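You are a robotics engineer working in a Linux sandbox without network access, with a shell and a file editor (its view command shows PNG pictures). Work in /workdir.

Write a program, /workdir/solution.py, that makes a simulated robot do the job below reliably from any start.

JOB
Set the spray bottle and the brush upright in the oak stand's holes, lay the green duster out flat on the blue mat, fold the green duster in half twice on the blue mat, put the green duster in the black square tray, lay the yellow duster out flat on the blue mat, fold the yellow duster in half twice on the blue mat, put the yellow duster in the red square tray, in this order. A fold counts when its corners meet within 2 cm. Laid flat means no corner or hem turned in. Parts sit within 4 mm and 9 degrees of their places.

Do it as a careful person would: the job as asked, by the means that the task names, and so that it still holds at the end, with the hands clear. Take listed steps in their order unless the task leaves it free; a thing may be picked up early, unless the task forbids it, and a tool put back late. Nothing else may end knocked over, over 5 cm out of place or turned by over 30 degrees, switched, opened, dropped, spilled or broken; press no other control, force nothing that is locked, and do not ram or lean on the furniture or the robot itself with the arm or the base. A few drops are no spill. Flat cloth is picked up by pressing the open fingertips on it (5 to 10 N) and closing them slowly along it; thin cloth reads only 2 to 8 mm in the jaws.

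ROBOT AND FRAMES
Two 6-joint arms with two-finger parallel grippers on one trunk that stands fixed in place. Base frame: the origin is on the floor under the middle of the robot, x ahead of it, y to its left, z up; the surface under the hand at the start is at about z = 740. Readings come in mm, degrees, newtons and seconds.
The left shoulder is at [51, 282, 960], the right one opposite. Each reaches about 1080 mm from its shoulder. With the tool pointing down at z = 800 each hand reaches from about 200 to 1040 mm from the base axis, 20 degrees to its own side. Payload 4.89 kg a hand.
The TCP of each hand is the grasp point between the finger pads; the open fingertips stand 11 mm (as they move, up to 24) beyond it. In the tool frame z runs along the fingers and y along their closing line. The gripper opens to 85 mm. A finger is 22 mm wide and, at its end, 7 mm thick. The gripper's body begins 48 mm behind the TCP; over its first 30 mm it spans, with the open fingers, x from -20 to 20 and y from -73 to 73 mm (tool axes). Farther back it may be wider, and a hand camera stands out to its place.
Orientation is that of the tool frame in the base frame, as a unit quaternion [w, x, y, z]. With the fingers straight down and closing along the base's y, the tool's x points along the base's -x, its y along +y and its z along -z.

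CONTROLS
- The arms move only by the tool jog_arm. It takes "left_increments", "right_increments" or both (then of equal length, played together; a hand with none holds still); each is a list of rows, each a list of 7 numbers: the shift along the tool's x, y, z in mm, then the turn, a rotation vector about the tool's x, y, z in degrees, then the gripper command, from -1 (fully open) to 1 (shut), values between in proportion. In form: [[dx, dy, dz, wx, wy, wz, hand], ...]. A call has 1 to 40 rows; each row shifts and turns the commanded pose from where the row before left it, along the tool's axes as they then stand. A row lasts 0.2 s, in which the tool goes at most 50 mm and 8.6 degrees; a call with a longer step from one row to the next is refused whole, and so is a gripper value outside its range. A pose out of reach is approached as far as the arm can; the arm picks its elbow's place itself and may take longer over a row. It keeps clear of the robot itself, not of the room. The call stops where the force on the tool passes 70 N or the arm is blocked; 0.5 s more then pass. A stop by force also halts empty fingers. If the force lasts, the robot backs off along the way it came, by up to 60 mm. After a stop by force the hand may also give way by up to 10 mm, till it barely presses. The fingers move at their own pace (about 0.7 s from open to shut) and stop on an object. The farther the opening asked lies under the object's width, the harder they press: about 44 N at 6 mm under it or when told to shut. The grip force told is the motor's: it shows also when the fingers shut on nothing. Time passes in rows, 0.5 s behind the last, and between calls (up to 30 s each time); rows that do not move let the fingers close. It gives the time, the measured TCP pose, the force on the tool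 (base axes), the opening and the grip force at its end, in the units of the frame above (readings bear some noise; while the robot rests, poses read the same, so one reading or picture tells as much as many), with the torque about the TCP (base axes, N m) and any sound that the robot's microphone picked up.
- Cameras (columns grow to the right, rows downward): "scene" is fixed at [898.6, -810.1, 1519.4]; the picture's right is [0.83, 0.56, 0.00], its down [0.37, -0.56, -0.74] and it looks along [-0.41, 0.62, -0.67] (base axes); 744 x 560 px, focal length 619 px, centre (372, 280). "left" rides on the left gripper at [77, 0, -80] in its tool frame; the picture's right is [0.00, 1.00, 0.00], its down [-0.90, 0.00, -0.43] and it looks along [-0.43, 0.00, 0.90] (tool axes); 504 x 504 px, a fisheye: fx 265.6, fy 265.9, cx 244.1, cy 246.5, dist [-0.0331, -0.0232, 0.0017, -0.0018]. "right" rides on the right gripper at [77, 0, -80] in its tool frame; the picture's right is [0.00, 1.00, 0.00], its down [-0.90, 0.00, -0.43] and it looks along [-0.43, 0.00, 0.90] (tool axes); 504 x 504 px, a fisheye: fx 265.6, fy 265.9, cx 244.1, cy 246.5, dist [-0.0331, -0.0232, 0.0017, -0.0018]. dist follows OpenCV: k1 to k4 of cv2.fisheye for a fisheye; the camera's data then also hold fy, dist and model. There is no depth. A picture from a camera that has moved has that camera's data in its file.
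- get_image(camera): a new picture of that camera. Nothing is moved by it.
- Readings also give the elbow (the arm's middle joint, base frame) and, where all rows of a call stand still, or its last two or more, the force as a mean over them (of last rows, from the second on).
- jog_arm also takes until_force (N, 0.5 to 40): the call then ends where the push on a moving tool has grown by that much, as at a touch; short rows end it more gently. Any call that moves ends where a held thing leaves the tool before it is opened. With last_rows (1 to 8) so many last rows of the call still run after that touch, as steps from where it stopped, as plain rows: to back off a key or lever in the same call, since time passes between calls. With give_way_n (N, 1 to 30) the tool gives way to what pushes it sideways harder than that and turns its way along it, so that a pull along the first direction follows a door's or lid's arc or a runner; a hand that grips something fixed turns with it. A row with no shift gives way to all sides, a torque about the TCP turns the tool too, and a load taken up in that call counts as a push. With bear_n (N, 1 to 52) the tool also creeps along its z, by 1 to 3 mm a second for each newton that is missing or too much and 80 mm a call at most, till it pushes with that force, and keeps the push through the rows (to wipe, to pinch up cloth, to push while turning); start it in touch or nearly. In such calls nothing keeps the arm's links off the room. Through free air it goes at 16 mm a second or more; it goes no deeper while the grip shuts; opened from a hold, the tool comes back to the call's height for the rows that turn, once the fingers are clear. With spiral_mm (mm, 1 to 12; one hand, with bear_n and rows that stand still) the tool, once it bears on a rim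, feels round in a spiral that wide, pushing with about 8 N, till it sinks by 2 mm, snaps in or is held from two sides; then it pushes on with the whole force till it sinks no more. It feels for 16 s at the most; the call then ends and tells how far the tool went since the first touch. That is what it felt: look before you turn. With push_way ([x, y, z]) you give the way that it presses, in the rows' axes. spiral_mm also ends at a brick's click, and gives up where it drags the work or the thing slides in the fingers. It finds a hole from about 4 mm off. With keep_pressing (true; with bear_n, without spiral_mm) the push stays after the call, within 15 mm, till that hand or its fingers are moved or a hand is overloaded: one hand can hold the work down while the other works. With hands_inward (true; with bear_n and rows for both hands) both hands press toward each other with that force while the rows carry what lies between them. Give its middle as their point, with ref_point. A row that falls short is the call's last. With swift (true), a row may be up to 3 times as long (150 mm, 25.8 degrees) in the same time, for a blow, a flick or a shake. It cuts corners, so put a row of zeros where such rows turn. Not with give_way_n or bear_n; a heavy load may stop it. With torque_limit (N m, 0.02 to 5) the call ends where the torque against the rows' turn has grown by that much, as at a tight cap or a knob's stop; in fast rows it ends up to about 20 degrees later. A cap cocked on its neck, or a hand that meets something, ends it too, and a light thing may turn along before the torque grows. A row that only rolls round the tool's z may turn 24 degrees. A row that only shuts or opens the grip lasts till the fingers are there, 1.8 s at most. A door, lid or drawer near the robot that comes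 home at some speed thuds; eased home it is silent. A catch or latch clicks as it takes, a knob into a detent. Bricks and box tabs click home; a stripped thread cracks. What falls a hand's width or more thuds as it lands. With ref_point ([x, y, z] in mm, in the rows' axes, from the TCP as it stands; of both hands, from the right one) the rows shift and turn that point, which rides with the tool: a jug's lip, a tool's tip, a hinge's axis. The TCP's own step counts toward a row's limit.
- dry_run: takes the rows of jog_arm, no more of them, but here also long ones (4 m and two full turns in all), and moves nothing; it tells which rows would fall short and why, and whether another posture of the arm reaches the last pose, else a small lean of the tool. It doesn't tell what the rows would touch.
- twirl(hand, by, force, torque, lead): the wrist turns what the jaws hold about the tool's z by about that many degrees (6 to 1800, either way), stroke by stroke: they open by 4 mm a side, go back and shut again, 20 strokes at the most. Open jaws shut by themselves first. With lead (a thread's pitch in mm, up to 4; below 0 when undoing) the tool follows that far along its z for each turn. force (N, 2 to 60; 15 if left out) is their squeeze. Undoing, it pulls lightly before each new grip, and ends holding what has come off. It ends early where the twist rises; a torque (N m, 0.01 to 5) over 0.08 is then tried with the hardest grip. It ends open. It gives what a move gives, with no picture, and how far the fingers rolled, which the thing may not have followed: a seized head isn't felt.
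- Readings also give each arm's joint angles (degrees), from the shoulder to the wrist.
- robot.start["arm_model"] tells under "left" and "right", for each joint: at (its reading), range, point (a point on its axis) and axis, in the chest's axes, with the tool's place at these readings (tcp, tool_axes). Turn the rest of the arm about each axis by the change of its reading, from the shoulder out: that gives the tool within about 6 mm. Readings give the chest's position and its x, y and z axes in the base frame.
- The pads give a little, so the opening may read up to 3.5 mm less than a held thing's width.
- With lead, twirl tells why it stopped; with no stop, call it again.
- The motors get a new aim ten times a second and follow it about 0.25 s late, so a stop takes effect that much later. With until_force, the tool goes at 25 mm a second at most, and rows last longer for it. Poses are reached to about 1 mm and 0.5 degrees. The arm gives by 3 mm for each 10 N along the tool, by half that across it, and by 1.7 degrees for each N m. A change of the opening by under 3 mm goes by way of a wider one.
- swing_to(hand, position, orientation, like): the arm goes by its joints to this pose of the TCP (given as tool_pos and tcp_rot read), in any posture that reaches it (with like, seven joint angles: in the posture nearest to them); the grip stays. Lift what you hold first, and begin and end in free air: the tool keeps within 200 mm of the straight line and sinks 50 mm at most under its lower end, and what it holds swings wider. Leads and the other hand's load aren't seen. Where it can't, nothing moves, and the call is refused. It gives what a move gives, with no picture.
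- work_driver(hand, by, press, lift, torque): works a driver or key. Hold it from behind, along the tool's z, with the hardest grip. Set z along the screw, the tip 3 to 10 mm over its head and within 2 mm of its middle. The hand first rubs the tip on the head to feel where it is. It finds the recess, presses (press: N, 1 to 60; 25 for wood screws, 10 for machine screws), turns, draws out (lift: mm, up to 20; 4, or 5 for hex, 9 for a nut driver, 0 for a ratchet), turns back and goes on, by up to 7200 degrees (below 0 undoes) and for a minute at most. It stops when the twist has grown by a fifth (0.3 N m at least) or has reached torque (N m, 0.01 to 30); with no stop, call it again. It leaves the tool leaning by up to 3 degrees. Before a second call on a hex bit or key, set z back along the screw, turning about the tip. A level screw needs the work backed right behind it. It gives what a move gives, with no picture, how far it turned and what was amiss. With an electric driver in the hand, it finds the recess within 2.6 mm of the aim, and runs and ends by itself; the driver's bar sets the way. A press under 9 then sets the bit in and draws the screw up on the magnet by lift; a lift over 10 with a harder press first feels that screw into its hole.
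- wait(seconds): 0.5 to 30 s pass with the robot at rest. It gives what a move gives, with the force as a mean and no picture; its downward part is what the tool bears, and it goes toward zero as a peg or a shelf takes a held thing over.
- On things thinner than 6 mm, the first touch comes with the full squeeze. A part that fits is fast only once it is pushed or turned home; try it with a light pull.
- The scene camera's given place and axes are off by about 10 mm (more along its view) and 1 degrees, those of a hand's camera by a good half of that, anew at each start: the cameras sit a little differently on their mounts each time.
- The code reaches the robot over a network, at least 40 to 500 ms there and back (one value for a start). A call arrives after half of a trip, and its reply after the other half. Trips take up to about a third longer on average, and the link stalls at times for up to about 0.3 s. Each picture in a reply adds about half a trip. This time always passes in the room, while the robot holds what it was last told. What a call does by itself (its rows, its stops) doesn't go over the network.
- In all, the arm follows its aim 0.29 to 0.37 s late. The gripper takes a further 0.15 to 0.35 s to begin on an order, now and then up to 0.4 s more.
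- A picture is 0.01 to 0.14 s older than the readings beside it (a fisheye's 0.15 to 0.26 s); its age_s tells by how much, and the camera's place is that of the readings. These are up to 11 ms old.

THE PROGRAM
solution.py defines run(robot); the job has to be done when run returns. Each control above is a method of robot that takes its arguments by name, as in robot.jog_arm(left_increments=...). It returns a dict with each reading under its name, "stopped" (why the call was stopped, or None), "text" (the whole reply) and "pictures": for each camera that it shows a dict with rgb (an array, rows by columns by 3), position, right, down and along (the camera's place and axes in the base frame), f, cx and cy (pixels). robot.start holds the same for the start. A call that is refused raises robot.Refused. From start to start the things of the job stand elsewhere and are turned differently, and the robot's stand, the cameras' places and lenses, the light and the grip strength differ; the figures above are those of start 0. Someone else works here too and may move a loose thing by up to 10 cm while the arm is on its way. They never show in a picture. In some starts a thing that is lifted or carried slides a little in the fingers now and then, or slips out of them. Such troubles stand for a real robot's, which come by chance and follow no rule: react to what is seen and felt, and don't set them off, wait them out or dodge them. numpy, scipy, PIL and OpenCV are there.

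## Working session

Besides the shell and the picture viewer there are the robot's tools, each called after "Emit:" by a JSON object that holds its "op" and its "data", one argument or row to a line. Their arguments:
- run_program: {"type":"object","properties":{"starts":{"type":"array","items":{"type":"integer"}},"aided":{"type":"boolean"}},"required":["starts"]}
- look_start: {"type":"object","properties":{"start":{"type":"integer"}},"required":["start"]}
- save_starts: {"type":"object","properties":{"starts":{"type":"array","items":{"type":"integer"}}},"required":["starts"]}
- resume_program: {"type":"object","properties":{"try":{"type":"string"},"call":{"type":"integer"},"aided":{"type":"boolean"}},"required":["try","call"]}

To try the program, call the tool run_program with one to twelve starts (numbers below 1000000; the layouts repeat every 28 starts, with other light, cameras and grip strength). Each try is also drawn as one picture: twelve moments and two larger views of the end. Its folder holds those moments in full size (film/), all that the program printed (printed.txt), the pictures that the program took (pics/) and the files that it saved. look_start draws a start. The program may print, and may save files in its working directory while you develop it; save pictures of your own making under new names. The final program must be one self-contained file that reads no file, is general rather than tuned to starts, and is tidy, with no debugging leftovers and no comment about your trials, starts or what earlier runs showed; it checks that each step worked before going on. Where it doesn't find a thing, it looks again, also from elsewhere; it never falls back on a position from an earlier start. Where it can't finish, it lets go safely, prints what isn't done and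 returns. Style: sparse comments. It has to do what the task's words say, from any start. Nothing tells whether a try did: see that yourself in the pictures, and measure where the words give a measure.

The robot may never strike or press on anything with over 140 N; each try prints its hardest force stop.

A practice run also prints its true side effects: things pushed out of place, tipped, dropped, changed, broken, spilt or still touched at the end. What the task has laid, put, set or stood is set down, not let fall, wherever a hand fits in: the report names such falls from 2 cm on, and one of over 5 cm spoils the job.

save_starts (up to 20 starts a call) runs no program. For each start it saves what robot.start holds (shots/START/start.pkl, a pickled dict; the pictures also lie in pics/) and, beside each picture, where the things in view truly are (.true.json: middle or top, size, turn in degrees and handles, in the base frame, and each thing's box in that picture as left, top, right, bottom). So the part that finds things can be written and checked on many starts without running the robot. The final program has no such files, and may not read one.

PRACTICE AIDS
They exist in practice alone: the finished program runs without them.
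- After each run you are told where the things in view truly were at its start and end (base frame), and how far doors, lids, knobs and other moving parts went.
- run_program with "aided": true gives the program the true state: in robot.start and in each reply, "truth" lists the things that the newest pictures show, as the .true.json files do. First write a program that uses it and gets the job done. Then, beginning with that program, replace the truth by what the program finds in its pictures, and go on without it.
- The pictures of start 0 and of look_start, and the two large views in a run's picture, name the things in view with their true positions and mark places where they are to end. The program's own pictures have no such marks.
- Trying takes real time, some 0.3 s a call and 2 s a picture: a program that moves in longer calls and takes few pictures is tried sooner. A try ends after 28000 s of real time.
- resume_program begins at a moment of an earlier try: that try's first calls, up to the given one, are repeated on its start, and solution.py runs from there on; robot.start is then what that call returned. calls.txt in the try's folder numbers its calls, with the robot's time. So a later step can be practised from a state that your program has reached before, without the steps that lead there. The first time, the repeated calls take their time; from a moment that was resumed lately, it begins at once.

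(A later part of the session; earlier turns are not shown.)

```bash
cd /workdir/dev; cat p5_cloth.py
```

```text
# ------------------------------------------------------------------ dusters

OVERHANG = 36.0  # of the packet over the table's edge, where it is gripped
VIEWS = {1: (750, 240), 2: (758, 195, "right")}  # by folds: the cloth's level, the lens over it, the hand
STAGGER = {"green": 6.5, "yellow": 8.5}  # the first fold's shift to the right; the second fold's bend takes it up
FIRST_FOLD = SimpleNamespace(height=102.5, span=131.0, tolerance=2, gain=1.35, shorten=1.5, least=-5, tilt=30, rise=7)
SECOND_FOLD = SimpleNamespace(height=94.5, span=144.0, tolerance=3, gain=0.4, shorten=1.2, least=0, tilt=48, rise=0)


def jaws(hand, along):
    """Fingers down and closing along that line, the camera on the hand's outer or near side."""
    liked = -45 * SIDE[hand]
    return down(liked + wrap(heading(along) - 90 - liked, 180))


def reaching(hand, t, R, width=None, rows=1, limit=STRETCH):
    """A waypoint for the fingertips, leaning outward where the arm is too short."""
    for a in range(0, 46, 2):
        Q = lean(R, unit(t[:2] - BASE[hand][:2]), a)
        if posture(hand, by_tips(t, Q), Q)[0] < limit:
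            break
    return way(by_tips(t, Q), Q, width, rows)


def slanted(t, yaw, tilt, width, rows=1):
    """A waypoint for the right hand slanting along a heading as the arm allows, its lower fingertip at t."""
    options = []
    for change in sorted(range(-20, 13, 2), key=abs):
        R = lean(down(yaw + 90), toward(yaw), tilt + change)
        across, gap = R[:, 1] * np.sign(R[2, 1]), max(width, 8)
        p = t + across * gap / 2 - R[:, 2] * tip(gap)
        stretch, wrist = posture("right", p, R)
        strain = max(stretch - STRETCH, CRAMPED - dist(wrist[:2], BASE["right"][:2]), 0)
        options.append((strain, way(p, R, width, rows)))
    return min(options, key=lambda o: o[0])[1]


class Duster:
    """Lays out, folds and stows one duster."""

    def __init__(self, arms, bench, colour):
        self.arms, self.bench, self.colour, self.tray = arms, bench, colour, TRAYS[colour]
        self.place = bench.mat + [0, 330]
        self.taken = {}
        self.doubted = np.zeros(2)
        self.chance = np.random.default_rng(0)

    def leaning(self, hand, R, tips):
        """The least lean about the closing line that gets the fingertips to those places, and what is still amiss."""
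        def strain(p, Q):
            stretch, wrist = posture(hand, p, Q)
            wall = self.bench.mat[1] + WALL
            return max(stretch - STRETCH - 6, wrist[1] + 90 - wall, (p + Q @ LENS)[1] + 55 - wall, 0.0)

        options = [lean(R, unit(R[:2, 0]), a) for a in sorted(range(-35, 36, 5), key=abs)]
        strains = [max(strain(by_tips(t, Q), Q) for t in tips) for Q in options]
        return options[int(np.argmin(strains))], min(strains)

    def tips(self, hand):
        p, R = self.arms.pose(hand)
        return p - by_tips(np.zeros(3), R)

    def see(self, z=745.0, height=265.0, hand=None):
        arms, mat = self.arms, self.bench.mat
        tries = [(None, 0), (None, 0), (None, 70), (None, 140),
                 (mat + [0, 250], 170), (None, 70), (mat - [0, 300], 170), (None, 70)]
        for where, extra in tries:
            x, y = self.place if where is None else where
            y = min(y, mat[1] + WALL - 230)
            eye = hand or ("left" if y > mat[1] - 180 else "right")
            for pitch in range(0, 41, 4):
                lens = at([x - (height + extra) * np.tan(np.radians(pitch + 7)), y], z + height + extra)
                R = lean(down(), toward(0), pitch)
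                if posture(eye, lens - R @ LENS, R)[0] < STRETCH:
                    break
            arms.park(*set(HANDS) - {eye})
            arms.rise([eye], 860)
            sheet = find_sheet(arms.look_from(eye, lens, 0, pitch, 85), self.colour, [x, y], 420, z)
            if sheet:
                centred, self.place = dist(sheet.middle, self.place) < 70, sheet.middle
                if sheet.whole and (centred or extra) and where is None:
                    return sheet
        raise Unfinished(f"the {self.colour} duster was not found")

    def was_moved(self, sheet, view, p, z):
        """A close view may differ by the cloth's height alone, so each place is doubted only once."""
        if dist(sheet.middle, self.doubted) < 6 or not sheet.has_left(view, self.colour, p, z):
            return False
        log('MOVED')  #D
        self.doubted = sheet.middle
        return True

    def scoop(self, sheet, edges, width=36, depth=26, z=746.0, tilt=0.0, force=7, least=2.0):
        """Pinches up hems, each given by a point and the way into the cloth. The inner finger stays put."""
        arms, high, low = self.arms, {}, {}
        arms.park(*set(HANDS) - set(edges))
        for h, (p, d) in edges.items():
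            c = p + d * (depth - width / 2)
            R, _ = self.leaning(h, lean(jaws(h, d), d, tilt), [at(c, z + 45), at(c, z), at(p + d * depth, z)])
            over = by_tips(at(c, z + 60), R, width)
            halfway = at((over + arms.aim[h][0]) / 2, max(arms.aim[h][0][2] - 30, over[2] + 30))
            high[h] = [way(halfway, R, width), way(over), way(rows=2)]
            low[h] = by_tips(at(c, z + 12), R, width)
        arms.move(high)
        for h, (p, d) in edges.items():
            view = arms.look(h)
            if self.was_moved(sheet, view, p - d * 15, z):
                return False
            close = find_sheet(view, self.colour, p, 110, z)
            shift = np.clip((close.hem(p, d)[0] - sheet.hem(p, d)[0]) @ d, -5, 5) if close else 0
            log('HEM', h, round(shift, 1))  #D
            low[h] += at(d * shift, 0)
        arms.move({h: [way(p, rows=4), way()] for h, p in low.items()})
        arms.settle(low)
        arms.move({h: [way(rows=8)] for h in edges}, bear_n=force)
        jammed = arms.move({h: [way(arms.aim[h][0] + at(d * (width / 2 - 2), 0), width=0, rows=6), way(rows=3)]
                            for h, (_, d) in edges.items()}, bear_n=force)
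        self.taken = {h: (self.tips(h), arms.aim[h][1], -d) for h, (_, d) in edges.items()}
        log('PINCH', [arms.width(h) for h in edges])  #D
        if jammed or min(arms.width(h) for h in edges) < least:
            self.release({h: -d for h, (_, d) in edges.items()})
            return False
        return True

    def release(self, ways, gap=14.0, lift=70.0):
        """Opens by one finger only, the one that lies in the given direction, then lifts clear."""
        plans = {}
        for h, d in ways.items():
            t, R, width = self.tips(h) + at(d * gap / 2, 0), self.arms.aim[h][1], self.arms.width(h) + gap
            plans[h] = [reaching(h, t + at(d * on, up), R, width, rows)
                        for on, up, rows in ((0, 0, 4), (6, 25, 3), (6, lift, 3))]
            plans[h].append(way(plans[h][-1][0] + UP * 30, width=85, rows=4))
        self.arms.move(plans)
        self.taken = {}

    def recover(self):
        """After a stopped move, whichever hand still has the duster lays it down."""
        arms = self.arms
        holding = [h for h in HANDS if arms.aim[h][2] + 1 < arms.width(h) < 30 and arms.aim[h][2] < 9][:1]
        for h in set(HANDS) - set(holding):
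            arms.go(h, width=max(arms.width(h), 30), rows=3)
            arms.park(h)
        for h in holding:
            if h in self.taken:
                (t, R, outward), now = self.taken[h], self.tips(h)
                top = at((t + now) / 2, max(now[2], t[2] + min(dist(t, now) / 2, 100)))
                arms.move({h: [reaching(h, top, R), reaching(h, t + UP * 8, R)]}, step=20)
                self.release({h: outward})
            else:
                self.trail(h)

    # laying out

    def can_pinch(self, p):
        """Tells whether the fingers find level ground and room there."""
        bench = self.bench
        rims = [abs(d) if colour == self.tray else d for colour, d in bench.off_trays(p).items()]
        by_stand = bench.stand and dist(p, bench.stand[0]) < 120
        return p[0] > bench.front + 24 and min(rims + [60]) > 32 and not by_stand

    def ends(self, sheet, right, left, inward):
        along = unit(left - right)
        return {"left": sheet.hem(left - along * 22, inward), "right": sheet.hem(right + along * 22, inward)}

    def out_of_reach(self, edges):
        return any(self.leaning(h, jaws(h, d), [at(p, 790), at(p + d * 26, 746)])[1] for h, (p, d) in edges.items())

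    def long_side(self, sheet):
        """Two pinches on a straight side of the outline, best one between two square corners."""
        corners, found = sheet.polygon(), []
        steps = np.roll(corners, -1, 0) - corners
        skew = [abs(wrap(heading(b) - heading(a) - 90)) for a, b in zip(np.roll(steps, 1, 0), steps)]
        for i, (p, step) in enumerate(zip(corners, steps)):
            length, along = np.linalg.norm(step), unit(step)
            if length < 185 or abs(along[1]) < 0.72:
                continue
            for slide in {0, max(length - 260, 0)}:
                right, left = sorted((p + along * slide, p + along * min(slide + 260, length)), key=lambda q: q[1])
                edges = self.ends(sheet, right, left, perp(along))
                if all(self.can_pinch(q + d * 8) for q, d in edges.values()) and not self.out_of_reach(edges):
                    flaw = abs(length - 255) / 2 + skew[i] + skew[(i + 1) % len(skew)] + self.chance.normal(0, 20)
                    found.append((flaw, edges))
        return min(found, key=lambda f: f[0])[1] if found else None

    def draw_near(self, sheet):
        """The left hand draws the duster by its near hem to where both hands reach it."""
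        mat, (right, left) = self.bench.mat, sheet.near
        hem, inward = (right + left) / 2, -perp(unit(left - right))
        if not self.scoop(sheet, {"left": sheet.hem(hem, inward)}):
            return
        start, R, _ = self.taken.pop("left")
        goal = np.array([mat[0] - 165, hem[1] - min(0.3 * (hem[0] - mat[0] + 190), max(hem[1] - mat[1] - 290, 0))])
        marks = [start + at(-inward * 20, 15), at(goal + [25, 0], 765), at(goal, 753)]
        self.place = goal + [110, 0]
        self.arms.move({"left": [way(by_tips(t, Q), Q) for t, Q in zip(marks, (R, down(-90), down(-90)))]}, step=20)
        self.release({"left": toward(180)})

    def spread(self, sheet, edges, farther=0.0):
        """Lifts the duster by two corners till it hangs, and lays it away from the robot onto the mat."""
        arms, mat = self.arms, self.bench.mat
        if not self.scoop(sheet, edges):
            return
        t, R = ({h: self.taken[h][i] for h in HANDS} for i in (0, 1))
        half, edge = dist(t["left"], t["right"]) / 2 - 1, mat[0] - self.bench.half[0]
        aside = np.clip(max(680 - mat[0], 0) / 2 - mat[1] / 4, -18, 20)
        hem = np.array([np.clip(600, edge + 14, edge + 45), mat[1] + aside])
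        sway = unit(hem - (t["left"] + t["right"])[:2] / 2)[1]

        def over_mat(h, dx, z):
            return reaching(h, at(hem + [dx + farther * (dx + 75) / 300, SIDE[h] * half], z), down(-90 * SIDE[h]))

        arms.move({h: [way(by_tips(t[h] + [2, -SIDE[h], 40], R[h]), rows=4)] for h in HANDS})
        self.taken, self.place = {}, hem + [125 + farther / 2, 0]
        arms.move({h: [way(by_tips(t[h] + [30, sway * dy - SIDE[h], dz], R[h])) for dy, dz in ((60, 150), (140, 250))]
                   + [over_mat(h, -75, 990), way(rows=4)] for h in HANDS}, step=25)
        arms.move({h: [over_mat(h, dx, z) for dx, z in ((-55, 964), (10, 941), (125, 848), (193, 780), (224, 754))]
                   + [way(rows=2)] for h in HANDS}, step=15)
        self.release({h: toward(0) for h in HANDS})

    def trail(self, hand):
        """Lets the duster hang from one hand and trails it slantwise across the mat."""
        arms, d = self.arms, toward(56 * SIDE[hand])
        start = self.bench.mat + [70 - self.bench.half[0], -140 * SIDE[hand]]
        R, t = jaws(hand, d), self.tips(hand)
        self.taken, self.place = {}, start + d * 180
        arms.move({hand: [reaching(hand, at(t, max(t[2], 900)), arms.aim[hand][1]),
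                          reaching(hand, at((t[:2] + start) / 2, 1080), R),
                          reaching(hand, at(start - d * 40, 1110), R), way(rows=5)]}, step=30)
        marks = ((-30, 1070), (40, 1020), (200, 870), (300, 780), (335, 756))
        arms.move({hand: [reaching(hand, at(start + d * s, z), R) for s, z in marks] + [way(rows=2)]}, step=20)
        self.release({hand: d})

    def shake_out(self, sheet):
        """Takes the duster up by one of its points, or else by its middle."""
        spots = [(dist(p, sheet.centre), p, sheet.inward(p)) for p in sheet.polygon()]
        spots += [(-100, (p + sheet.centre * k) / (1 + k), unit(sheet.centre - p))
                  for p in sheet.rim[::40] for k in (0, 1, 9)]
        spots = [(worth + self.chance.normal(0, 30), p, d) for worth, p, d in spots if self.can_pinch(p + d * 10)]
        if not spots:
            raise Unfinished(f"the {self.colour} duster lies where it cannot be pinched")
        _, p, d = max(spots, key=lambda s: s[0])
        hand = min(HANDS, key=lambda h: posture(h, at(p, 770), down())[0])
        if self.scoop(sheet, {hand: (p, d)}, 40, 30, 750, force=8):
            self.trail(hand)

    def is_flat(self, sheet):
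        return sheet.sides.min() > 246 and sheet.dent < 12.5 and sheet.blunt < 25 and sheet.area > 63500

    def is_taut(self, sheet):
        return sheet.sides[::2].mean() > 252.8 and abs(sheet.yaw) < 4 and -10 < sheet.shear < 2

    def is_placed(self, sheet):
        offsets = sheet.corners - self.bench.mat
        return (box_distance(offsets, *self.bench.half).max() < -3 and abs(sheet.yaw) < 10
                and sheet.corners[:, 0].max() < max(925, self.bench.mat[0] + 80))

    def lay_flat(self):
        spreads, widest = 0, 0
        for _ in range(30):
            sheet = self.see()
            note("sheet", self.colour, sheet)  #D
            flat = self.is_flat(sheet)
            if flat and self.is_placed(sheet) and (self.is_taut(sheet) or spreads > 2):
                return sheet
            spreads, widest = (0 if sheet.area > widest + 4000 else spreads + 1), max(widest, sheet.area)
            right, left = sheet.near
            edges = self.ends(sheet, right, left, -perp(unit(left - right)))
            usual = (232 < dist(right, left) < 275 and sheet.area > 41000 and abs(unit(left - right)[1]) > 0.72
                     and all(self.can_pinch(p + d * 8) for p, d in edges.values()))
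            edges = edges if usual else self.long_side(sheet)
            try:
                if not edges or spreads > (7 if flat else 3 if usual else 1):
                    spreads, widest = 0, 0
                    self.shake_out(sheet)
                elif self.out_of_reach(edges):
                    self.draw_near(sheet)
                else:
                    self.spread(sheet, edges, 0 if usual else 80)
            except Blocked:
                log('BLOCKED', sys.exc_info()[1])  #D
                self.recover()
        raise Unfinished(f"the {self.colour} duster does not lie flat")

    # folding

    def crease(self, hand, corner, onward, outward):
        """How far the lower hem has slid beside the hand, and the crease's distance from that hem."""
        chart = Chart(self.arms.look(hand), corner - onward * 60, 130, 746)
        rim = np.vstack([np.zeros((0, 2))] + chart.shapes(tidy(chart.mask(self.colour), 2, 2)))
        ahead, inside = (rim - corner) @ onward, (corner - rim) @ outward
        hem, back = ahead[(inside < 22) & (abs(ahead) < 40)], ahead[(abs(inside - 20) < 8) & (ahead < -85)]
        if not (len(hem) and len(back)):
            return 0.0, np.inf
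        return np.percentile(hem, 95), np.percentile(hem, 95) - np.median(back[back < back.min() + 7])

    def carry_over(self, goals, onward, fold):
        """Carries the hems over, anew till the crease is in the middle. A goal is an end, a corner and its side."""
        arms = self.arms

        def arc(h, angles):
            start, R, _ = self.taken[h]
            start, spin = start + at(onward * slid[h], 0), rotvec(R.T @ jaws(h, onward))
            on = slid[h] - fold.shorten * extra - SIDE[h] * twist
            end = goals[h][0] + at(onward * on - perp(onward) * twist, 0)
            return [reaching(h, start + (end - start) * (1 - np.cos(a)) / 2 + UP * (fold.height - extra) * np.sin(a),
                             R @ turn(spin * min(1, a / 2)), limit=STRETCH + 4) for a in np.radians(angles)]

        slid, extra, twist, first = dict.fromkeys(goals, 0.0), 0.0, 0.0, 12
        for attempt in range(5):
            arms.move({h: arc(h, np.arange(first, 181, 12)) + [way(rows=2)] for h in goals})
            slides, lengths = zip(*[self.crease(h, corner, onward, side) for h, (_, corner, side) in goals.items()])
            miss, slant, ease = fold.span - np.mean(lengths), lengths[-1] - lengths[0], attempt * 0.7
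            log('CREASE', f'e{extra:.1f}t{twist:.0f}', np.round(slides).astype(int), np.round(fold.span - np.array(lengths), 1))  #D
            lost = not (-13 < miss < 16 and abs(slant) < 18)
            even = abs(slant - 1.5) < 6.5 + ease and fold.span - min(lengths) < 4.2 + ease
            miss = max(miss, fold.least - extra)
            if even and not lost and abs(miss) < fold.tolerance + ease:
                return self.lay_down(goals, onward, fold)
            if lost or attempt == 4:
                break
            arms.move({h: arc(h, np.arange(168, 59, -12)) for h in goals})
            slid, extra, first = dict(zip(goals, slides)), extra + miss * fold.gain / (1 + attempt / 2), 60
            twist = min(twist + 0.6 * (slant - np.clip(slant, -2, 5)), 2.5)
        arms.move({h: arc(h, np.arange(168, 0, -12)) + arc(h, [4]) for h in goals})
        return self.release({h: -onward for h in goals})

    def lay_down(self, hands, onward, fold, gap=30.0):
        """Tips the held hems over toward the lower ones, and draws the fingers off them."""
        plans = {}
        for h in hands:
            end, width = self.tips(h) + UP * fold.rise, self.arms.width(h) + gap
            for a in np.arange(fold.tilt, -1, -2.0):
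                R = lean(jaws(h, onward), -onward, a)
                if posture(h, by_tips(end, R), R)[0] < STRETCH + 4:
                    break
            t = end + at(onward * gap / 2, gap * np.sin(np.radians(a)) / 2 + 3)
            plans[h] = [reaching(h, end, R, None, 4, STRETCH + 4)]
            plans[h] += [reaching(h, t + at(onward * on, up), R, width, rows, STRETCH + 4)
                         for on, up, rows in ((0, 0, 5), (15, 25, 3), (15, 70, 2))]
            plans[h].append(way(width=70, rows=3))
        self.arms.move(plans)
        P['laid'] = 1  #D
        self.taken = {}

    def fold_first(self, sheet):
        """Both hands bring the far hem onto the near one."""
        c = sheet.corners
        far, near = unit(c[2] - c[1]), unit(c[3] - c[0])
        edges = {"left": sheet.hem(c[2] - far * 19, perp(far)), "right": sheet.hem(c[1] + far * 19, perp(far))}
        if not self.scoop(sheet, edges, width=30, depth=19.5):
            return
        half = dist(self.tips("left"), self.tips("right")) / 2
        middle = (c[0] + c[3]) / 2 - near * (STAGGER[self.colour] + min(0, 1 - sheet.shear))
        short = {h: 19 + SIDE[h] * 3 + (self.tips(h)[:2] - c[1]) @ perp(far) for h in HANDS}
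        goals = {h: (at(middle + near * SIDE[h] * half - perp(near) * short[h], MAT + 20), corner, near * SIDE[h])
                 for h, corner in zip(HANDS, (c[3], c[0]))}
        P['laid'] = 0  #D
        self.carry_over(goals, perp(near), FIRST_FOLD)
        if P['laid']: both(self.arms, c)  #D
        self.place = (c[0] + c[3]) / 2 - perp(near) * 62

    def fold_second(self, sheet):
        """The left hand brings both layers of the left end onto the right end."""
        c = sheet.corners
        along = unit(c[1] - c[2])
        edges = {"left": sheet.hem(c[3] + perp(along) * 50, along)}
        if not self.scoop(sheet, edges, width=39, depth=28, z=750, tilt=10, force=9, least=4):
            return
        t = self.tips("left")[:2]
        end = t + along * (2 * (sheet.centre - t) @ along - 6.5) - perp(along) * 2
        self.carry_over({"left": (at(end, MAT + 28), c[0], -perp(along))}, along, SECOND_FOLD)
        self.place = sheet.centre + along * 62

    # stowing

    def find_tray(self):
        bench = self.bench
        bench.trays[self.tray] = None
        for _ in bench.survey():
            if bench.trays[self.tray]:
                near = bench.trays[self.tray][0]
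                view = self.arms.look_from("right", at(near - [25, 0], 1000))
                bench.trays[self.tray] = find_tray(view, self.tray, near, 220, bench.front)
            if bench.trays[self.tray]:
                return
        raise Unfinished(f"the {self.tray} tray was not found")

    def push_out(self, sheet, by):
        """Pushes the packet from behind, toward the table's front edge."""
        arms, R, y = self.arms, down(), sheet.centre[1]
        start, end = sheet.rim[:, 0].max() + 22, sheet.corners[1:3, 0].mean() + 11 - by

        def fingers(x, z):
            return way(by_tips(at([x, y], z), R, 80), R, 80)

        arms.move({"right": [fingers(start, 860), fingers(start, 815), way(rows=2)]})
        if self.was_moved(sheet, arms.look("right"), sheet.corners[1], 758):
            return
        arms.move({"right": [fingers(start, 772), way(rows=2)]})
        if not arms.move({"right": [fingers(start, MAT + 4)]}, step=5, until_force=5):
            arms.move({"right": [fingers(start, MAT + 4), fingers(end, MAT + 4), fingers(end + 12, MAT + 8)]}, step=8)
            self.place = sheet.centre - [by, 0]

    def clamp(self, held):
        """Grips all four corners from above and below, where they stand out over the table's edge."""
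        arms = self.arms

        def path(*marks):
            return {"right": [slanted(at(held + toward(45) * d, z), 45, 40, *grip) for d, z, *grip in marks]}

        arms.move(path((-54, 850, 85, 1), (-54, 716, 85, 5), (-3, 718, 85, 5),
                       (-1, 738, 45, 4), (0, 744, 14, 5), (0, 744, 0, 5)))
        log('PINCH', [arms.width("right")])  #D
        if arms.width("right") > 6:
            return True
        arms.move(path((-3, 730, 60, 4), (-54, 716, 85, 4)))
        return False

    def stow(self, sheet):
        """Takes the packet by its corners at the table's edge and trails it into the tray along its diagonal."""
        arms, front, tray = self.arms, self.bench.front, self.bench.trays[self.tray]
        depth, back = sheet.sides[::2].mean(), sheet.corners[1:3, 0].mean()
        if back - depth > front - OVERHANG + 7:
            self.push_out(sheet, back - depth - front + OVERHANG + 3)
            return
        held = np.array([front - 13, sheet.corners[0][1] + 29])
        if not self.clamp(held):
            return
        middle = local(np.array([back - depth / 2, sheet.centre[1]]), held, 45)
        lift = ((6, 775), (35, 825), (80, 875), (110, 930))
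        plan = [slanted(at(held + toward(45) * d, z), 45, 40, 0) for d, z in lift]

        def in_tray(d, z, tilt, width=0, rows=1):
            inward = toward(tray[1] - 45)
            t = tray[0] + inward * (d + 11 - middle[0]) - perp(inward) * middle[1]
            return slanted(at(t, z), tray[1] - 45, tilt, width, rows)

        for last in (False, False, True):
            arms.move({"right": plan + [in_tray(122, 925, 40), way(rows=2)]}, step=15)
            seen, plan = find_tray(arms.look("right"), self.tray, tray[0], 260, front, self.colour), []
            log('TRAY', tray, seen)  #D
            if last or not seen or not 8 < dist(seen[0], tray[0]) < 125:
                break
            tray = seen
        self.place, self.bench.trays[self.tray] = tray[0], tray
        lay = ((119, 880, 40), (85, 842, 40), (52, 805, 40), (24, 774, 38), (0, 752, 35))
        leave = ((0, 752, 35, 35, 4), (-20, 765, 35, 35, 4), (-30, 802, 35, 35, 3), (-30, 862, 35, 85, 4))
        arms.move({"right": [in_tray(*mark) for mark in lay] + [way(rows=2)]}, step=15)
        arms.move({"right": [in_tray(*mark) for mark in leave]})
        if P.get('oblique'): above(arms, tray[0] - toward(tray[1] - 45) * 88, self.colour[0] + ' tray', tray[1] - 80, 1)  #D

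    # the whole course

    def is_folded(self, sheet, folds):
        """A layer whose corner misses by much makes the outline that much longer."""
        ends, edges = sheet.sides[::2], sheet.sides[1::2]
        if folds == 1:
            halved = 110 < ends.min() and ends.max() < 140 and edges.min() > 242 and 31000 < sheet.area < 35500
            return halved and abs(sheet.yaw) < 30
        quartered = 105 < sheet.sides.min() and sheet.sides.max() < 150 and 15000 < sheet.area < 19800
        return quartered and abs(sheet.yaw) < 25 and sheet.centre[1] > self.bench.mat[1] - 150

    def is_stowed(self, sheet):
        tray = self.bench.trays.get(self.tray)
        return tray and box_distance(local(sheet.rim, *tray), 85, 85).max() < 6 and 15000 < sheet.area < 22000

    def finish(self):
        """Looks after every step, and goes on from the state that the duster is really in."""
        folds, sheet = 0, None
        for _ in range(20):
            try:
                if folds == 0:
                    self.fold_first(self.lay_flat())
                elif folds == 1:
                    self.fold_second(sheet)
                else:
                    self.stow(sheet)
            except Blocked:
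                log('BLOCKED', sys.exc_info()[1])  #D
                self.recover()
            was = folds  #D
            if folds == 1:
                self.find_tray()
            possible, folds = {0: [1], 1: [2, 1], 2: [2]}[folds], 0
            for n in possible:
                sheet = self.see(*VIEWS[n])
                note('stow' if self.is_stowed(sheet) else 'pushed' if was == 2 else f'fold{n}', self.colour, sheet)  #D
                if n == 2 and P.get('oblique') and (was == 1 and self.is_folded(sheet, 2)): above(self.arms, sheet.corners[0], self.colour[0] + ' mat', sheet.yaw, 1)  #D
                if n == 2 and self.is_stowed(sheet):
                    return
                if self.is_folded(sheet, n):
                    folds = n
                    break
        raise Unfinished(f"the {self.colour} duster did not get folded and stowed")
```

```bash
cd /workdir/dev; cat p1_base.py p3_motion.py p6_run.py; cat m_all.py m_x.py mk.sh fin.sh sum.sh
```

```text
"""Seats the spray bottle and the brush, then lays out, folds and stows both dusters."""
from functools import lru_cache
from itertools import product
from types import SimpleNamespace

import cv2
import numpy as np
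from scipy.optimize import least_squares
from scipy.spatial.transform import Rotation

TABLE, MAT, HOLE_FLOOR, TRAY_RIM, STAND_TOP = 740.0, 742.0, 748.0, 760.0, 772.0
# Crown, body and bore are radii; hole is the place along the stand; shade weighs the shank against the table.
ITEMS = {
    "spray bottle": dict(colour="teal", shade=7.0, height=100.0, top=99.0, head=91.0, grip=66.0,
                         crown=9.0, body=16.0, bore=17.3, hole=24.0),
    "brush": dict(colour="brown", shade=-2.0, height=81.0, top=78.0, head=68.0, grip=57.0,
                  crown=14.0, body=14.5, bore=13.3, hole=-28.0),
}
TRAYS = {"green": "black", "yellow": "red"}
HANDS = ("left", "right")
SIDE = {"left": 1, "right": -1}
LENS = np.array([77.0, 0.0, -80.0])
PARK = {"left": np.array([430.0, 400.0, 1000.0]), "right": np.array([400.0, -520.0, 1000.0])}
BASE = {"left": np.array([60.0, 420.0, 960.0]), "right": np.array([60.0, -420.0, 960.0])}
STRETCH, CRAMPED = 798.0, 165.0  # the wrist's greatest distance from the shoulder, its least from the arm's base
WALL = 600.0  # the side wall, from the mat's middle
UP = np.array([0.0, 0.0, 1.0])


class Unfinished(Exception):
    """A step of the job cannot be done."""


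class Blocked(Exception):
    """A free move was stopped or fell short."""


# ---------------------------------------------------------------- geometry

def unit(v):
    v = np.asarray(v, float)
    return v / (np.linalg.norm(v) + 1e-12)


def dist(a, b):
    return float(np.linalg.norm(np.subtract(a, b)))


def heading(v):
    return float(np.degrees(np.arctan2(v[1], v[0])))


def toward(a):
    return np.array([np.cos(np.radians(a)), np.sin(np.radians(a))])


def perp(v):
    return np.array([-v[1], v[0]])


def wrap(a, period=360):
    return (a + period / 2) % period - period / 2


def at(xy, z):
    return np.array([xy[0], xy[1], z], float)


def turn(v):
    return Rotation.from_rotvec(np.asarray(v, float), degrees=True).as_matrix()


def rotvec(R):
    return Rotation.from_matrix(R).as_rotvec(degrees=True)


def down(yaw=0.0):
    return turn([0, 0, yaw]) @ np.diag([-1.0, 1.0, -1.0])


def lean(R, way, angle):
    """Tilts the fingers toward a level direction."""
    return turn(np.array([way[1], -way[0], 0.0]) * angle) @ R


def tip(width):
    """How far the fingertips stand beyond the TCP."""
    return float(np.interp(width, [0, 20, 35, 50, 70, 85], [24, 23.7, 22.5, 20.3, 16, 11]))


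def by_tips(t, R, width=0.0):
    """The TCP's place when the fingertips' lowest edge is at t."""
    return t - R[:, 2] * tip(width) + UP * 11 * abs(R[2, 0])


@lru_cache
def gripper_parts(width, margin=0):
    """Points over the pads, links, body, camera and rear box, in the tool's frame."""
    def block(x, y, z):
        axes = [np.linspace(min(a) - margin, max(a) + margin, 4) for a in (x, y, z)]
        return np.stack(np.meshgrid(*axes), -1).reshape(-1, 3)

    w, end = width / 2, tip(width)
    parts = [block((-11, 11), (s * w, s * (w + 12)), (end - 38, end)) for s in (1, -1)]
    parts += [block((-18, 18), (s * w, s * (w + 28)), (-48, end - 38)) for s in (1, -1)]
    return parts + [block((-20, 20), (-73, 73), (-78, -48)), block((55, 100), (-22, 22), (-110, -70)),
                    block((-75, 40), (-40, 40), (-130, -85))]


def posture(hand, p, R):
    """The arm's stretch (817 is straight) and the place of its first wrist joint."""
    s, base = SIDE[hand], BASE[hand]
    centre = p - 242 * R[:, 2]
    d = centre - base
    a = np.arctan2(d[1], d[0]) + s * np.arcsin(min(1.0, 133.5 / np.hypot(d[0], d[1])))
    ahead, across = np.array([np.cos(a), np.sin(a), 0]), np.array([-np.sin(a), np.cos(a), 0])
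    wrist = centre - 100 * unit(np.cross(R[:, 2], across)) + s * 127 * across
    return float(np.hypot((wrist - base) @ ahead, wrist[2] - base[2])), wrist


# ------------------------------------------------------------------ motion

def way(p=None, R=None, width=None, rows=1):
    """A waypoint; None keeps what the hand has."""
    return p, R, width, rows


def within(hand, p, R, limit=STRETCH):
    """The nearest place toward the shoulder that the arm reaches."""
    p = np.array(p, float)
    while posture(hand, p, R)[0] > limit:
        p -= 2 * unit(p - 242 * R[:, 2] - BASE[hand]) * [1, 1, 0.3]
    return p


class Arms:
    """Keeps each hand's commanded pose and turns waypoints into rows."""

    def __init__(self, robot):
        self.robot, self.state = robot, dict(robot.start)
        self.aim = {h: (*self.pose(h), 85.0) for h in HANDS}
        self.mount = {h: np.zeros(6) for h in HANDS}
        self.tint = {h: None for h in HANDS}

    def pose(self, hand):
        w, x, y, z = self.state[hand + "_tcp_rot"]
        return np.array(self.state[hand + "_tool_pos"], float), Rotation.from_quat([x, y, z, w]).as_matrix()

    def width(self, hand):
        return self.state[hand + "_grip_width"]

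    def move(self, plans, step=48.0, **options):
        """Plays equally long lists of waypoints together; tells whether the call was stopped."""
        rows, places = {h: [] for h in plans}, {h: [] for h in plans}
        for ways in zip(*plans.values()):
            legs, n = {}, 1
            for h, (p, R, w, least) in zip(plans, ways):
                p0, R0, w0 = self.aim[h]
                R, w = R0 if R is None else R, w0 if w is None else w
                p = p0 if p is None else within(h, p, R, STRETCH + 12)
                self.aim[h] = p, R, w
                legs[h] = (p0, p - p0, R0, rotvec(R0.T @ R), w0, w)
                n = max(n, least, int(np.ceil(max(dist(p, p0) / step, np.linalg.norm(legs[h][3]) / 8.4))))
            for h, (p0, shift, R0, spin, w0, w) in legs.items():
                for i in range(n):
                    grip = np.clip(1 - 2 * (w0 + (w - w0) * (i + 1) / n) / 85, -1, 1)
                    rows[h].append(np.r_[shift @ R0 @ turn(spin * i / n) / n, spin / n, grip].tolist())
                    places[h].append(p0 + shift * (i + 1) / n)
        stopped = None
        for first in range(0, len(rows[h]), 40):
            reply = self.robot.jog_arm(**{h + "_increments": r[first:first + 40] for h, r in rows.items()}, **options)
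            self.state.update(reply)
            short = [h for h in plans if not options and dist(self.pose(h)[0], places[h][:first + 40][-1]) > 30]
            stopped = reply["stopped"] or (f"the {short[0]} hand fell short" if short else None)
            if stopped:
                break
        for h in plans:
            (p, R), (p0, R0, w) = self.pose(h), self.aim[h]
            strayed = np.linalg.norm(rotvec(R.T @ R0)) > (2 if options else 0.7)
            self.aim[h] = (p if stopped or options else p + np.clip(p0 - p, -2, 2), R if strayed else R0, w)
        if stopped and not options:
            raise Blocked(stopped)
        return stopped

    def go(self, hand, p=None, R=None, width=None, rows=1, **options):
        return self.move({hand: [way(p, R, width, rows)]}, **options)

    def settle(self, goals):
        """Trims the hands' level positions to a fraction of a millimetre."""
        for _ in range(4):
            misses = {h: at(p[:2] - self.pose(h)[0][:2], 0) for h, p in goals.items()}
            plans = {h: [way(self.aim[h][0] + m), way()] for h, m in misses.items() if np.linalg.norm(m) > 0.45}
            if not plans:
                break
            self.move(plans)

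    def look(self, hand):
        reply = self.robot.get_image(camera=hand)
        self.state.update(reply)
        view = View(reply["pictures"][hand], self.mount[hand], self.tint[hand])
        view.hide(*self.pose(hand), min(self.width(hand), 85))
        return view

    def look_from(self, hand, lens, yaw=0.0, pitch=0.0, width=None):
        """Takes a picture with the lens at that place, or as near to it as the arm reaches."""
        R = lean(down(yaw), toward(yaw), pitch)
        self.move({hand: [way(within(hand, lens - R @ LENS, R), R, width), way(rows=2)]})
        return self.look(hand)

    def rise(self, hands, z):
        low = [h for h in hands if self.aim[h][0][2] < z - 5]
        if low:
            self.move({h: [way(at(self.aim[h][0], z))] for h in low})

    def park(self, *hands):
        away = [h for h in hands if dist(self.aim[h][0], PARK[h]) > 20]
        self.rise(away, 890)
        if away:
            self.move({h: [way(PARK[h], down(), 85)] for h in away})


# ----------------------------------------------------------------- the job

def withdraw(arms):
    """Sets down whatever a hand still holds, and takes both hands clear."""
    for hand in HANDS:
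        try:
            if arms.aim[hand][2] + 1.5 < arms.width(hand):
                arms.go(hand, at(arms.aim[hand][0], TABLE + 26), step=5, until_force=4)
                arms.go(hand, width=min(arms.width(hand) + 20, 85), rows=4)
            arms.park(hand)
        except (Blocked, arms.robot.Refused) as trouble:
            print(f"The {hand} hand could not be taken clear: {trouble}")


def run(robot):
    robot = Spy(robot); setup(robot)  #D
    arms = Arms(robot)
    to_do = [f"set the {name} in the stand" for name in ITEMS]
    to_do += [f"lay out and fold the {colour} duster and put it in the {tray} tray" for colour, tray in TRAYS.items()]
    try:
        bench = Bench(arms)
        seating = Seating(arms, bench)
        for name in ITEMS:
            if P.get('skip'): break  #D
            seating.seat(name)
            to_do.pop(0)
        for colour in TRAYS:
            if P.get('items'): break  #D
            Duster(arms, bench, colour).finish()
            to_do.pop(0)
    except Exception as trouble:
        import traceback; log('FAIL', traceback.format_exc())  #D
        print(f"Stopped: {trouble}. Not done: {'; '.join(to_do)}.")
    withdraw(arms)

def setup(robot): P.update(oblique=1)

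def setup(robot): P.update(oblique=1, skip=1)
cd /workdir/dev; cat p1_base.py par.py p2_vision.py p3_motion.py p4_items.py p5_cloth.py p6_run.py dbg.py $1 > ../solution.py; python3 -c "exec(open(\"../solution.py\").read())"; date
cd /workdir/dev; python3 - <<'X'
import re
parts=[open(f).read().strip('\n') for f in 'p1_base.py p2_vision.py p3_motion.py p4_items.py p5_cloth.py p6_run.py'.split()]
parts=['\n'.join(l for l in p.split('\n') if not l.rstrip().endswith('#D')).strip('\n') for p in parts]
s='\n\n\n'.join(parts)+'\n'
assert not re.search(r"\bP[\[.]|(?<![.\w])log\(|open\(",s)
open('final.py','w').write(s); exec(s,{})
print(len(s.split('\n')),'lines; long:',[(i+1,len(l)) for i,l in enumerate(s.split('\n')) if len(l)>120])
X
cd /workdir/runs; for d in $*; do echo -n "$d: "; grep -E "^NOTE|^CREASE|BLOCKED|MOVED|SOUND|FAIL|^SPOT|its limit" $d/log.txt | sed -E 's/ c \[\[.*//; s/NOTE //; s/CREASE //; s/ green//; s/ yellow//; s/^SPOT.*/o/; s/^sheet/s/' | cut -c1-120 | tr '\n' ';'; echo; cat $d/printed.txt; done
```

```bash
cd /workdir; ls runs | tail -70 | tr '\n' ' '; echo; cat runs/*_103/printed.txt 2>/dev/null | cut -c1-220 | tail -60; ls -d runs/*103*
```

```text
050_start62 050_start64 050_start66 050_start67 050_start69 050_start70 050_start71 050_start72 050_start75 051_start0 051_start1 051_start2 051_start3 051_start4 051_start5 051_start6 051_start69 051_start7 051_start8 052_start0 052_start1 052_start3 052_start4 052_start6 052_start69 052_start7 053_start100 053_start101 053_start102 053_start103 053_start104 053_start105 053_start106 053_start107 053_start108 053_start109 054_start110 054_start111 055_start112 055_start113 055_start114 055_start115 055_start116 055_start117 055_start118 055_start119 055_start120 055_start121 055_start122 055_start123 056_start100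 056_start104 056_start106 056_start111 056_start113 056_start116 056_start120 056_start123 057_start124 057_start125 057_start126 057_start127 057_start128 057_start129 057_start130 057_start131 057_start132 057_start133 057_start134 057_start135 
runs/053_start103
```

```bash
cd /workdir/dev; sh sum.sh '053_start103'; grep -nE "^NOTE|stop|STOP|HEM|PINCH" ../runs/053_start103/log.txt | cut -c1-260 | tail -50; ls ../runs/053_start103 ../runs/057_start131 | head -60; cat dbg.py
```

```text
053_start103: o;o;o;o;s;s;e0.0t0 [-1 -4] [ 3.5 -4.7];fold1;e0.0t0 [-1] [3.8];e1.5t0 [-1] [3.2];fold2;pushed;stow;s;MOVED;s;s;s;s;e0.0t0 [-2 -9] [-2.5 -8.5];e-5.0t0 [1 0] [-1.5 -inf];fold1;s;s;s;e0.0t0 [-2 -6] [ 0.2 -4.1];fold1;#345 t=621.9 scoop:1058<fold_second:1301<finish:1405 {'bear_n': 9} | l [524.0, 151.3, 769.2] F[-2.0, 0.8, 8.4] w18.4 sto;e0.0t0 [11] [-21.8];fold2;fold1;e0.0t0 [0] [0.5];fold2;pushed;stow;
173:NOTE fold1 green c [[467, -109], [595, -109], [602, 162], [475, 150]] sides [128.5 271.1 127.6 258.6] size [130.6 277. ] area 33298 dent 5.3 blunt 19 shear 9 None
176:HEM left 0.8
182:PINCH [6.9]
199:NOTE fold2 green c [[465, -110], [589, -128], [598, 11], [471, 23]] sides [125.2 139.3 128.1 133.6] size [133.7 144.5] area 17499 dent 7.1 blunt 23 shear -8 None
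217:NOTE pushed green c [[367, -111], [481, -125], [483, 12], [356, 10]] sides [115.3 137.  127.  122. ] size [130. 144.] area 16574 dent 3.6 blunt 27 shear -10 None
220:PINCH [11.5]
236:NOTE stow green c [[459, -339], [599, -345], [607, -213], [475, -214]] sides [140.1 132.2 131.5 126.1] size [147.4 136.6] area 18586 dent 2.3 blunt 31 shear 11 None
243:NOTE sheet yellow c [[763, 181], [907, 195], [895, 447], [719, 443]] sides [144.8 252.3 176.  265.7] size [177.7 298.7] area 45640 dent 7.8 blunt 43 shear -9 None
246:HEM left 0.3
254:NOTE sheet yellow c [[760, 181], [907, 194], [894, 448], [717, 443]] sides [147.9 253.8 177.1 266. ] size [178.6 300. ] area 45990 dent 7.9 blunt 39 shear -8 None
257:HEM left 0.4
259:HEM right 5.0
267:PINCH [5.1, 4.0]
276:NOTE sheet yellow c [[521, -146], [712, -120], [709, 139], [481, 108]] sides [192.8 259.  229.3 257.5] size [240.7 265. ] area 54576 dent 9.6 blunt 24 shear 11 None
279:HEM left 0.6
281:HEM right 0.2
289:PINCH [4.1, 6.6]
298:NOTE sheet yellow c [[456, -109], [714, -113], [725, 143], [468, 152]] sides [258.  256.2 257.2 261.3] size [261.9 270. ] area 65816 dent 7.1 blunt 15 shear 5 None
301:HEM left -1.0
303:HEM right 0.9
308:PINCH [4.9, 2.9]
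317:NOTE sheet yellow c [[465, -112], [721, -115], [722, 139], [465, 147]] sides [256.5 254.  257.6 259. ] size [266.6 268.6] area 65794 dent 9.2 blunt 16 shear -5 None
320:HEM left 1.0
322:HEM right -0.0
330:PINCH [4.8, 3.3]
350:NOTE fold1 yellow c [[479, -106], [726, -109], [724, 139], [475, 147]] sides [247.  248.  248.6 252.5] size [257.5 265.4] area 62872 dent 8.2 blunt 22 shear -8 None
357:NOTE sheet yellow c [[477, -109], [728, -112], [726, 141], [474, 149]] sides [251.  253.  252.6 257.5] size [262.5 269.5] area 65039 dent 8.3 blunt 21 shear -8 None
360:HEM left -1.0
362:HEM right 0.5
370:PINCH [5.2, 5.3]
379:NOTE sheet yellow c [[469, -121], [727, -118], [726, 142], [469, 137]] sides [257.5 259.5 257.5 258.5] size [263. 271.] area 66479 dent 7.7 blunt 16 shear 4 None
382:HEM left -1.0
384:HEM right 1.0
390:PINCH [6.0, 4.2]
401:NOTE sheet yellow c [[466, -104], [723, -117], [730, 140], [475, 155]] sides [257.3 257.1 255.4 259.2] size [265.1 270.1] area 66287 dent 8.3 blunt 20 shear -6 None
404:HEM left 1.9
406:HEM right 1.5
412:PINCH [4.0, 3.6]
426:NOTE fold1 yellow c [[468, -108], [597, -107], [600, 163], [473, 152]] sides [129.  270.  128.  259.5] size [130.9 275.4] area 33285 dent 5.1 blunt 21 shear 8 None
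429:HEM left 0.0
436:#345 t=621.9 scoop:1058<fold_second:1301<finish:1405 {'bear_n': 9} | l [524.0, 151.3, 769.2] F[-2.0, 0.8, 8.4] w18.4 stopped in row 8 (left hand): the force on the tool passed its limit at 70 N (the readings 
437:PINCH [18.4]
455:NOTE fold2 yellow c [[466, -79], [590, -83], [601, 176], [478, 172]] sides [124.5 259.2 123.6 251.3] size [126.4 265. ] area 30989 dent 5.4 blunt 19 shear 6 None
460:NOTE fold1 yellow c [[464, -85], [593, -87], [605, 179], [477, 174]] sides [129.5 266.7 128.1 259.3] size [131.4 274.1] area 33288 dent 5.2 blunt 20 shear 7 None
463:HEM left 4.3
471:PINCH [6.3]
486:NOTE fold2 yellow c [[465, -92], [586, -109], [595, 30], [467, 41]] sides [121.7 139.3 128.7 133.5] size [134.4 145.2] area 17539 dent 6.8 blunt 23 shear -9 None
504:NOTE pushed yellow c [[357, -81], [473, -106], [479, 31], [355, 29]] sides [119.  137.1 124.5 110. ] size [128.1 143.5] area 16043 dent 4.8 blunt 28 shear -9 None
507:PINCH [14.1]
523:NOTE stow yellow c [[761, -370], [888, -320], [847, -197], [728, -252]] sides [135.9 130.2 131.5 122.1] size [145.3 136.6] area 17946 dent 2.1 blunt 31 shear 14 None
../runs/053_start103:
calls.txt
err.txt
film
film.png
log.txt
pics
printed.txt
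solution.py
v003.pkl
v005.pkl
v007.pkl
v009.pkl
v012.pkl
v014.pkl
v016.pkl
v018.pkl
v020.pkl
v022.pkl
v024.pkl
v028.pkl
v030.pkl
v032.pkl
v034.pkl
v036.pkl
v038.pkl
v040.pkl
v042.pkl
v048.pkl
v053.pkl
v055.pkl
v057.pkl
v059.pkl
v061.pkl
v068.pkl
v070.pkl
v072.pkl
v074.pkl
v076.pkl
v078.pkl
v080.pkl
v082.pkl
v085.pkl
v090.pkl
v093.pkl
v095.pkl
v097.pkl
v098.pkl
v113.pkl
v115.pkl
v117.pkl
v119.pkl
v120.pkl
v126.pkl
v127.pkl
v129.pkl
v130.pkl
v134.pkl
v136.pkl
v143.pkl

# ---- development hooks
import pickle, json, sys
np.set_printoptions(precision=1, suppress=True, linewidth=200)
LOG = []; TRUTH = {}
def log(*a):
    LOG.append(' '.join(str(x) for x in a)); open('log.txt', 'a').write(LOG[-1] + '\n')
class Spy:
    def __init__(s, r): s.r = r; s.start = r.start; s.Refused = r.Refused; s.n = 0; s.note(r.start)
    def note(s, r):
        tr = r.get('truth')
        if tr:
            for t in (tr['things'] if isinstance(tr, dict) else tr): TRUTH[t['name']] = t
    def where(s):
        f = sys._getframe(2); o = []
        while f and len(o) < 4 and f.f_code.co_name != 'run':
            if f.f_code.co_name not in ('move', 'moved', 'go', 'look', 'looked', '<genexpr>'): o.append(f'{f.f_code.co_name}:{f.f_lineno}')
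            f = f.f_back
        return '<'.join(o)
    def jog_arm(s, **k):
        s.n += 1; r = s.r.jog_arm(**k); o = {a: b for a, b in k.items() if 'increments' not in a}
        log(f'#{s.n} t={r["t"]}', s.where(), o or '', *[f'| {h[0]} {r[h+"_tool_pos"]} F{r[h+"_ft_force"]} w{r[h+"_grip_width"]}' for h in HANDS if h + '_increments' in k], (r['stopped'] or '')[:90],
            ' ~ ' + r['text'][:300].replace('\n', ' / ') if 'spiral_mm' in k else '', *['SOUND ' + l for l in r['text'].split('\n') if 'sound' in l.lower() or 'heard' in l.lower()])
        return r
    def wait(s, **k):
        s.n += 1; return s.r.wait(**k)
    def get_image(s, camera):
        s.n += 1; r = s.r.get_image(camera=camera); s.note(r); log(f"#{s.n} PIC", camera, s.where()); return r
_look = Arms.look
def looked(self, hand):
    v = _look(self, hand)
    pic = {k: x for k, x in v.pic.items() if k != 'rgb'}
    pickle.dump(dict(pic=pic, mount=self.mount[hand], tint=self.tint[hand], pose=self.pose(hand), w=self.width(hand), truth=dict(TRUTH), hand=hand, where=self.robot.where()), open(f'v{self.robot.n:03d}.pkl', 'wb'))
    return v
Arms.look = looked
def tr(n):
    t = TRUTH.get(n)
    return t and {k: t[k] for k in ('centre', 'top', 'yaw', 'tilt', 'foot_top_z', 'corners', 'top_z') if k in t}

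_move = Arms.move
def moved(self, plans, step=48.0, **o):
    last = {}
    for h, ws in plans.items():
        p = self.aim[h][0]
        for w in ws: p = p if w[0] is None else np.asarray(w[0], float)
        last[h] = p
    r = _move(self, plans, step, **o)
    if not o: open('err.txt', 'a').write(''.join(f'{self.robot.n} {h[0]} {self.pose(h)[0] - last[h]} {rotvec(self.pose(h)[1] @ self.aim[h][1].T)}\n' for h in plans))
    return r
Arms.move = moved

def note(tag, colour, s=None):
    t = TRUTH.get(colour + ' duster', {})
    log('NOTE', tag, colour, *([] if s is None else ['c', s.corners.round().astype(int).tolist(), 'sides', s.sides, 'size', s.size, 'area', int(s.area), 'dent %.1f blunt %.0f shear %.0f' % (s.dent, s.blunt, s.shear)]), t.get('top_z'))
def peek(arms, hand, xy, yaw, tag, z=755, back=105, high=95):
    """oblique close-up of xy, the camera looking along yaw"""
    lens = at(xy - toward(yaw) * back, z + high + 45)
    arms.rise([hand], 870)
    v = arms.look_from(hand, lens, yaw, 0, 85); log('PEEK', tag, arms.robot.n, xy, yaw)

KEYS = {0: [498, 258, 1070], 1: [687, 356, 1018], 2: [520, 210, 1025], 3: [602, 321, 1046], 4: [530, 182, 1063], 5: [543, 139, 1068], 6: [684, 311, 1006], 7: [608, 314, 1041], 8: [527, 190, 1035], 9: [531, 179, 1083], 10: [614, 211, 1086], 11: [610, 207, 1018], 12: [613, 237, 1084], 13: [536, 166, 1078], 14: [526, 193, 1077], 15: [588, 254, 1006], 16: [703, 371, 1052], 17: [550, 238, 1028], 18: [520, 210, 1075], 19: [596, 175, 993], 20: [572, 211, 1006], 21: [650, 272, 1075], 22: [574, 274, 1075], 23: [536, 163, 996], 24: [504, 246, 1064], 25: [625, 281, 1020], 26: [582, 212, 1088], 27: [654, 349, 1090]}
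def which(robot): return min(KEYS, key=lambda i: dist(KEYS[i], robot.start['left_tool_pos']))
def both(arms, c):
    arms.park('right')
    for h, k in zip(HANDS, (3, 0)): arms.look_from('left', at(c[k] + [3, -8], 940), 0, 0, 85); log('SHOT out2', h)

SHOTS = []
def shot(arms, hands, tag):
    if SHOTS:
        for h in hands: arms.look(h); log('SHOT', tag, h, arms.width(h))

def above(arms, xy, tag, yaw=0, obl=1):
    arms.rise(['right'], 870); arms.look_from('right', at(xy, 900), 0, 0, 85)
    log('TOP', tag, json.dumps([np.round(xy).tolist()]))
    if 'mat' in tag:
        arms.look_from('right', at(xy + [-75, 8], 850), 0, 55, 85); arms.look_from('right', at(xy + [-75, 8], 781), 0, 55, 85); log('LOW', tag, json.dumps([np.round(xy).tolist()]))
        arms.go('right', arms.aim['right'][0] + UP * 80)
    elif obl and P.get('oblique') == 1:
      for a in (35,):
        d = toward(yaw + a)
        arms.look_from('right', at(xy - d * 105, 868), yaw + a, 10, 85); log('OBL', tag, json.dumps([np.round(xy).tolist()]))

DROPS = {}
def trouble(seating, hold, poses):
    """practice: let the item go on purpose at a given distance from its hole, or tipped over the table"""
    name = [n for n in ITEMS if ITEMS[n] is hold.item][0]
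    if not DROPS.get(name): return False
    kind, val = DROPS[name].pop(0); arms = seating.arms
    if kind == 'off':
        p, R = poses[-1]; k = max(i for i, q in enumerate(poses) if dist(q[0][:2], p[:2]) > val or i == 0)
        seating.carry(hold, poses[:k + 1] + [poses[-1]])
        side = toward(seating.stand[1] + 90); side = side * np.sign(side @ (poses[k][0] - p)[:2] + 1e-6)
        arms.move({'right': [way(p + at(side * val, 0), R, rows=3), way(rows=2)]})
    else:
        p, R = poses[0]; arms.move({'right': [way(p, R, rows=3), way(p - UP * 12, lean(R, toward(val), 24), rows=3), way(rows=2)]})
    try: arms.move({'right': [way(width=85), way(rows=3)]})
    except Blocked as e: log('x', e)
    arms.rise(['right'], 905); log('DROPPED', name, kind, val)
    return True
```

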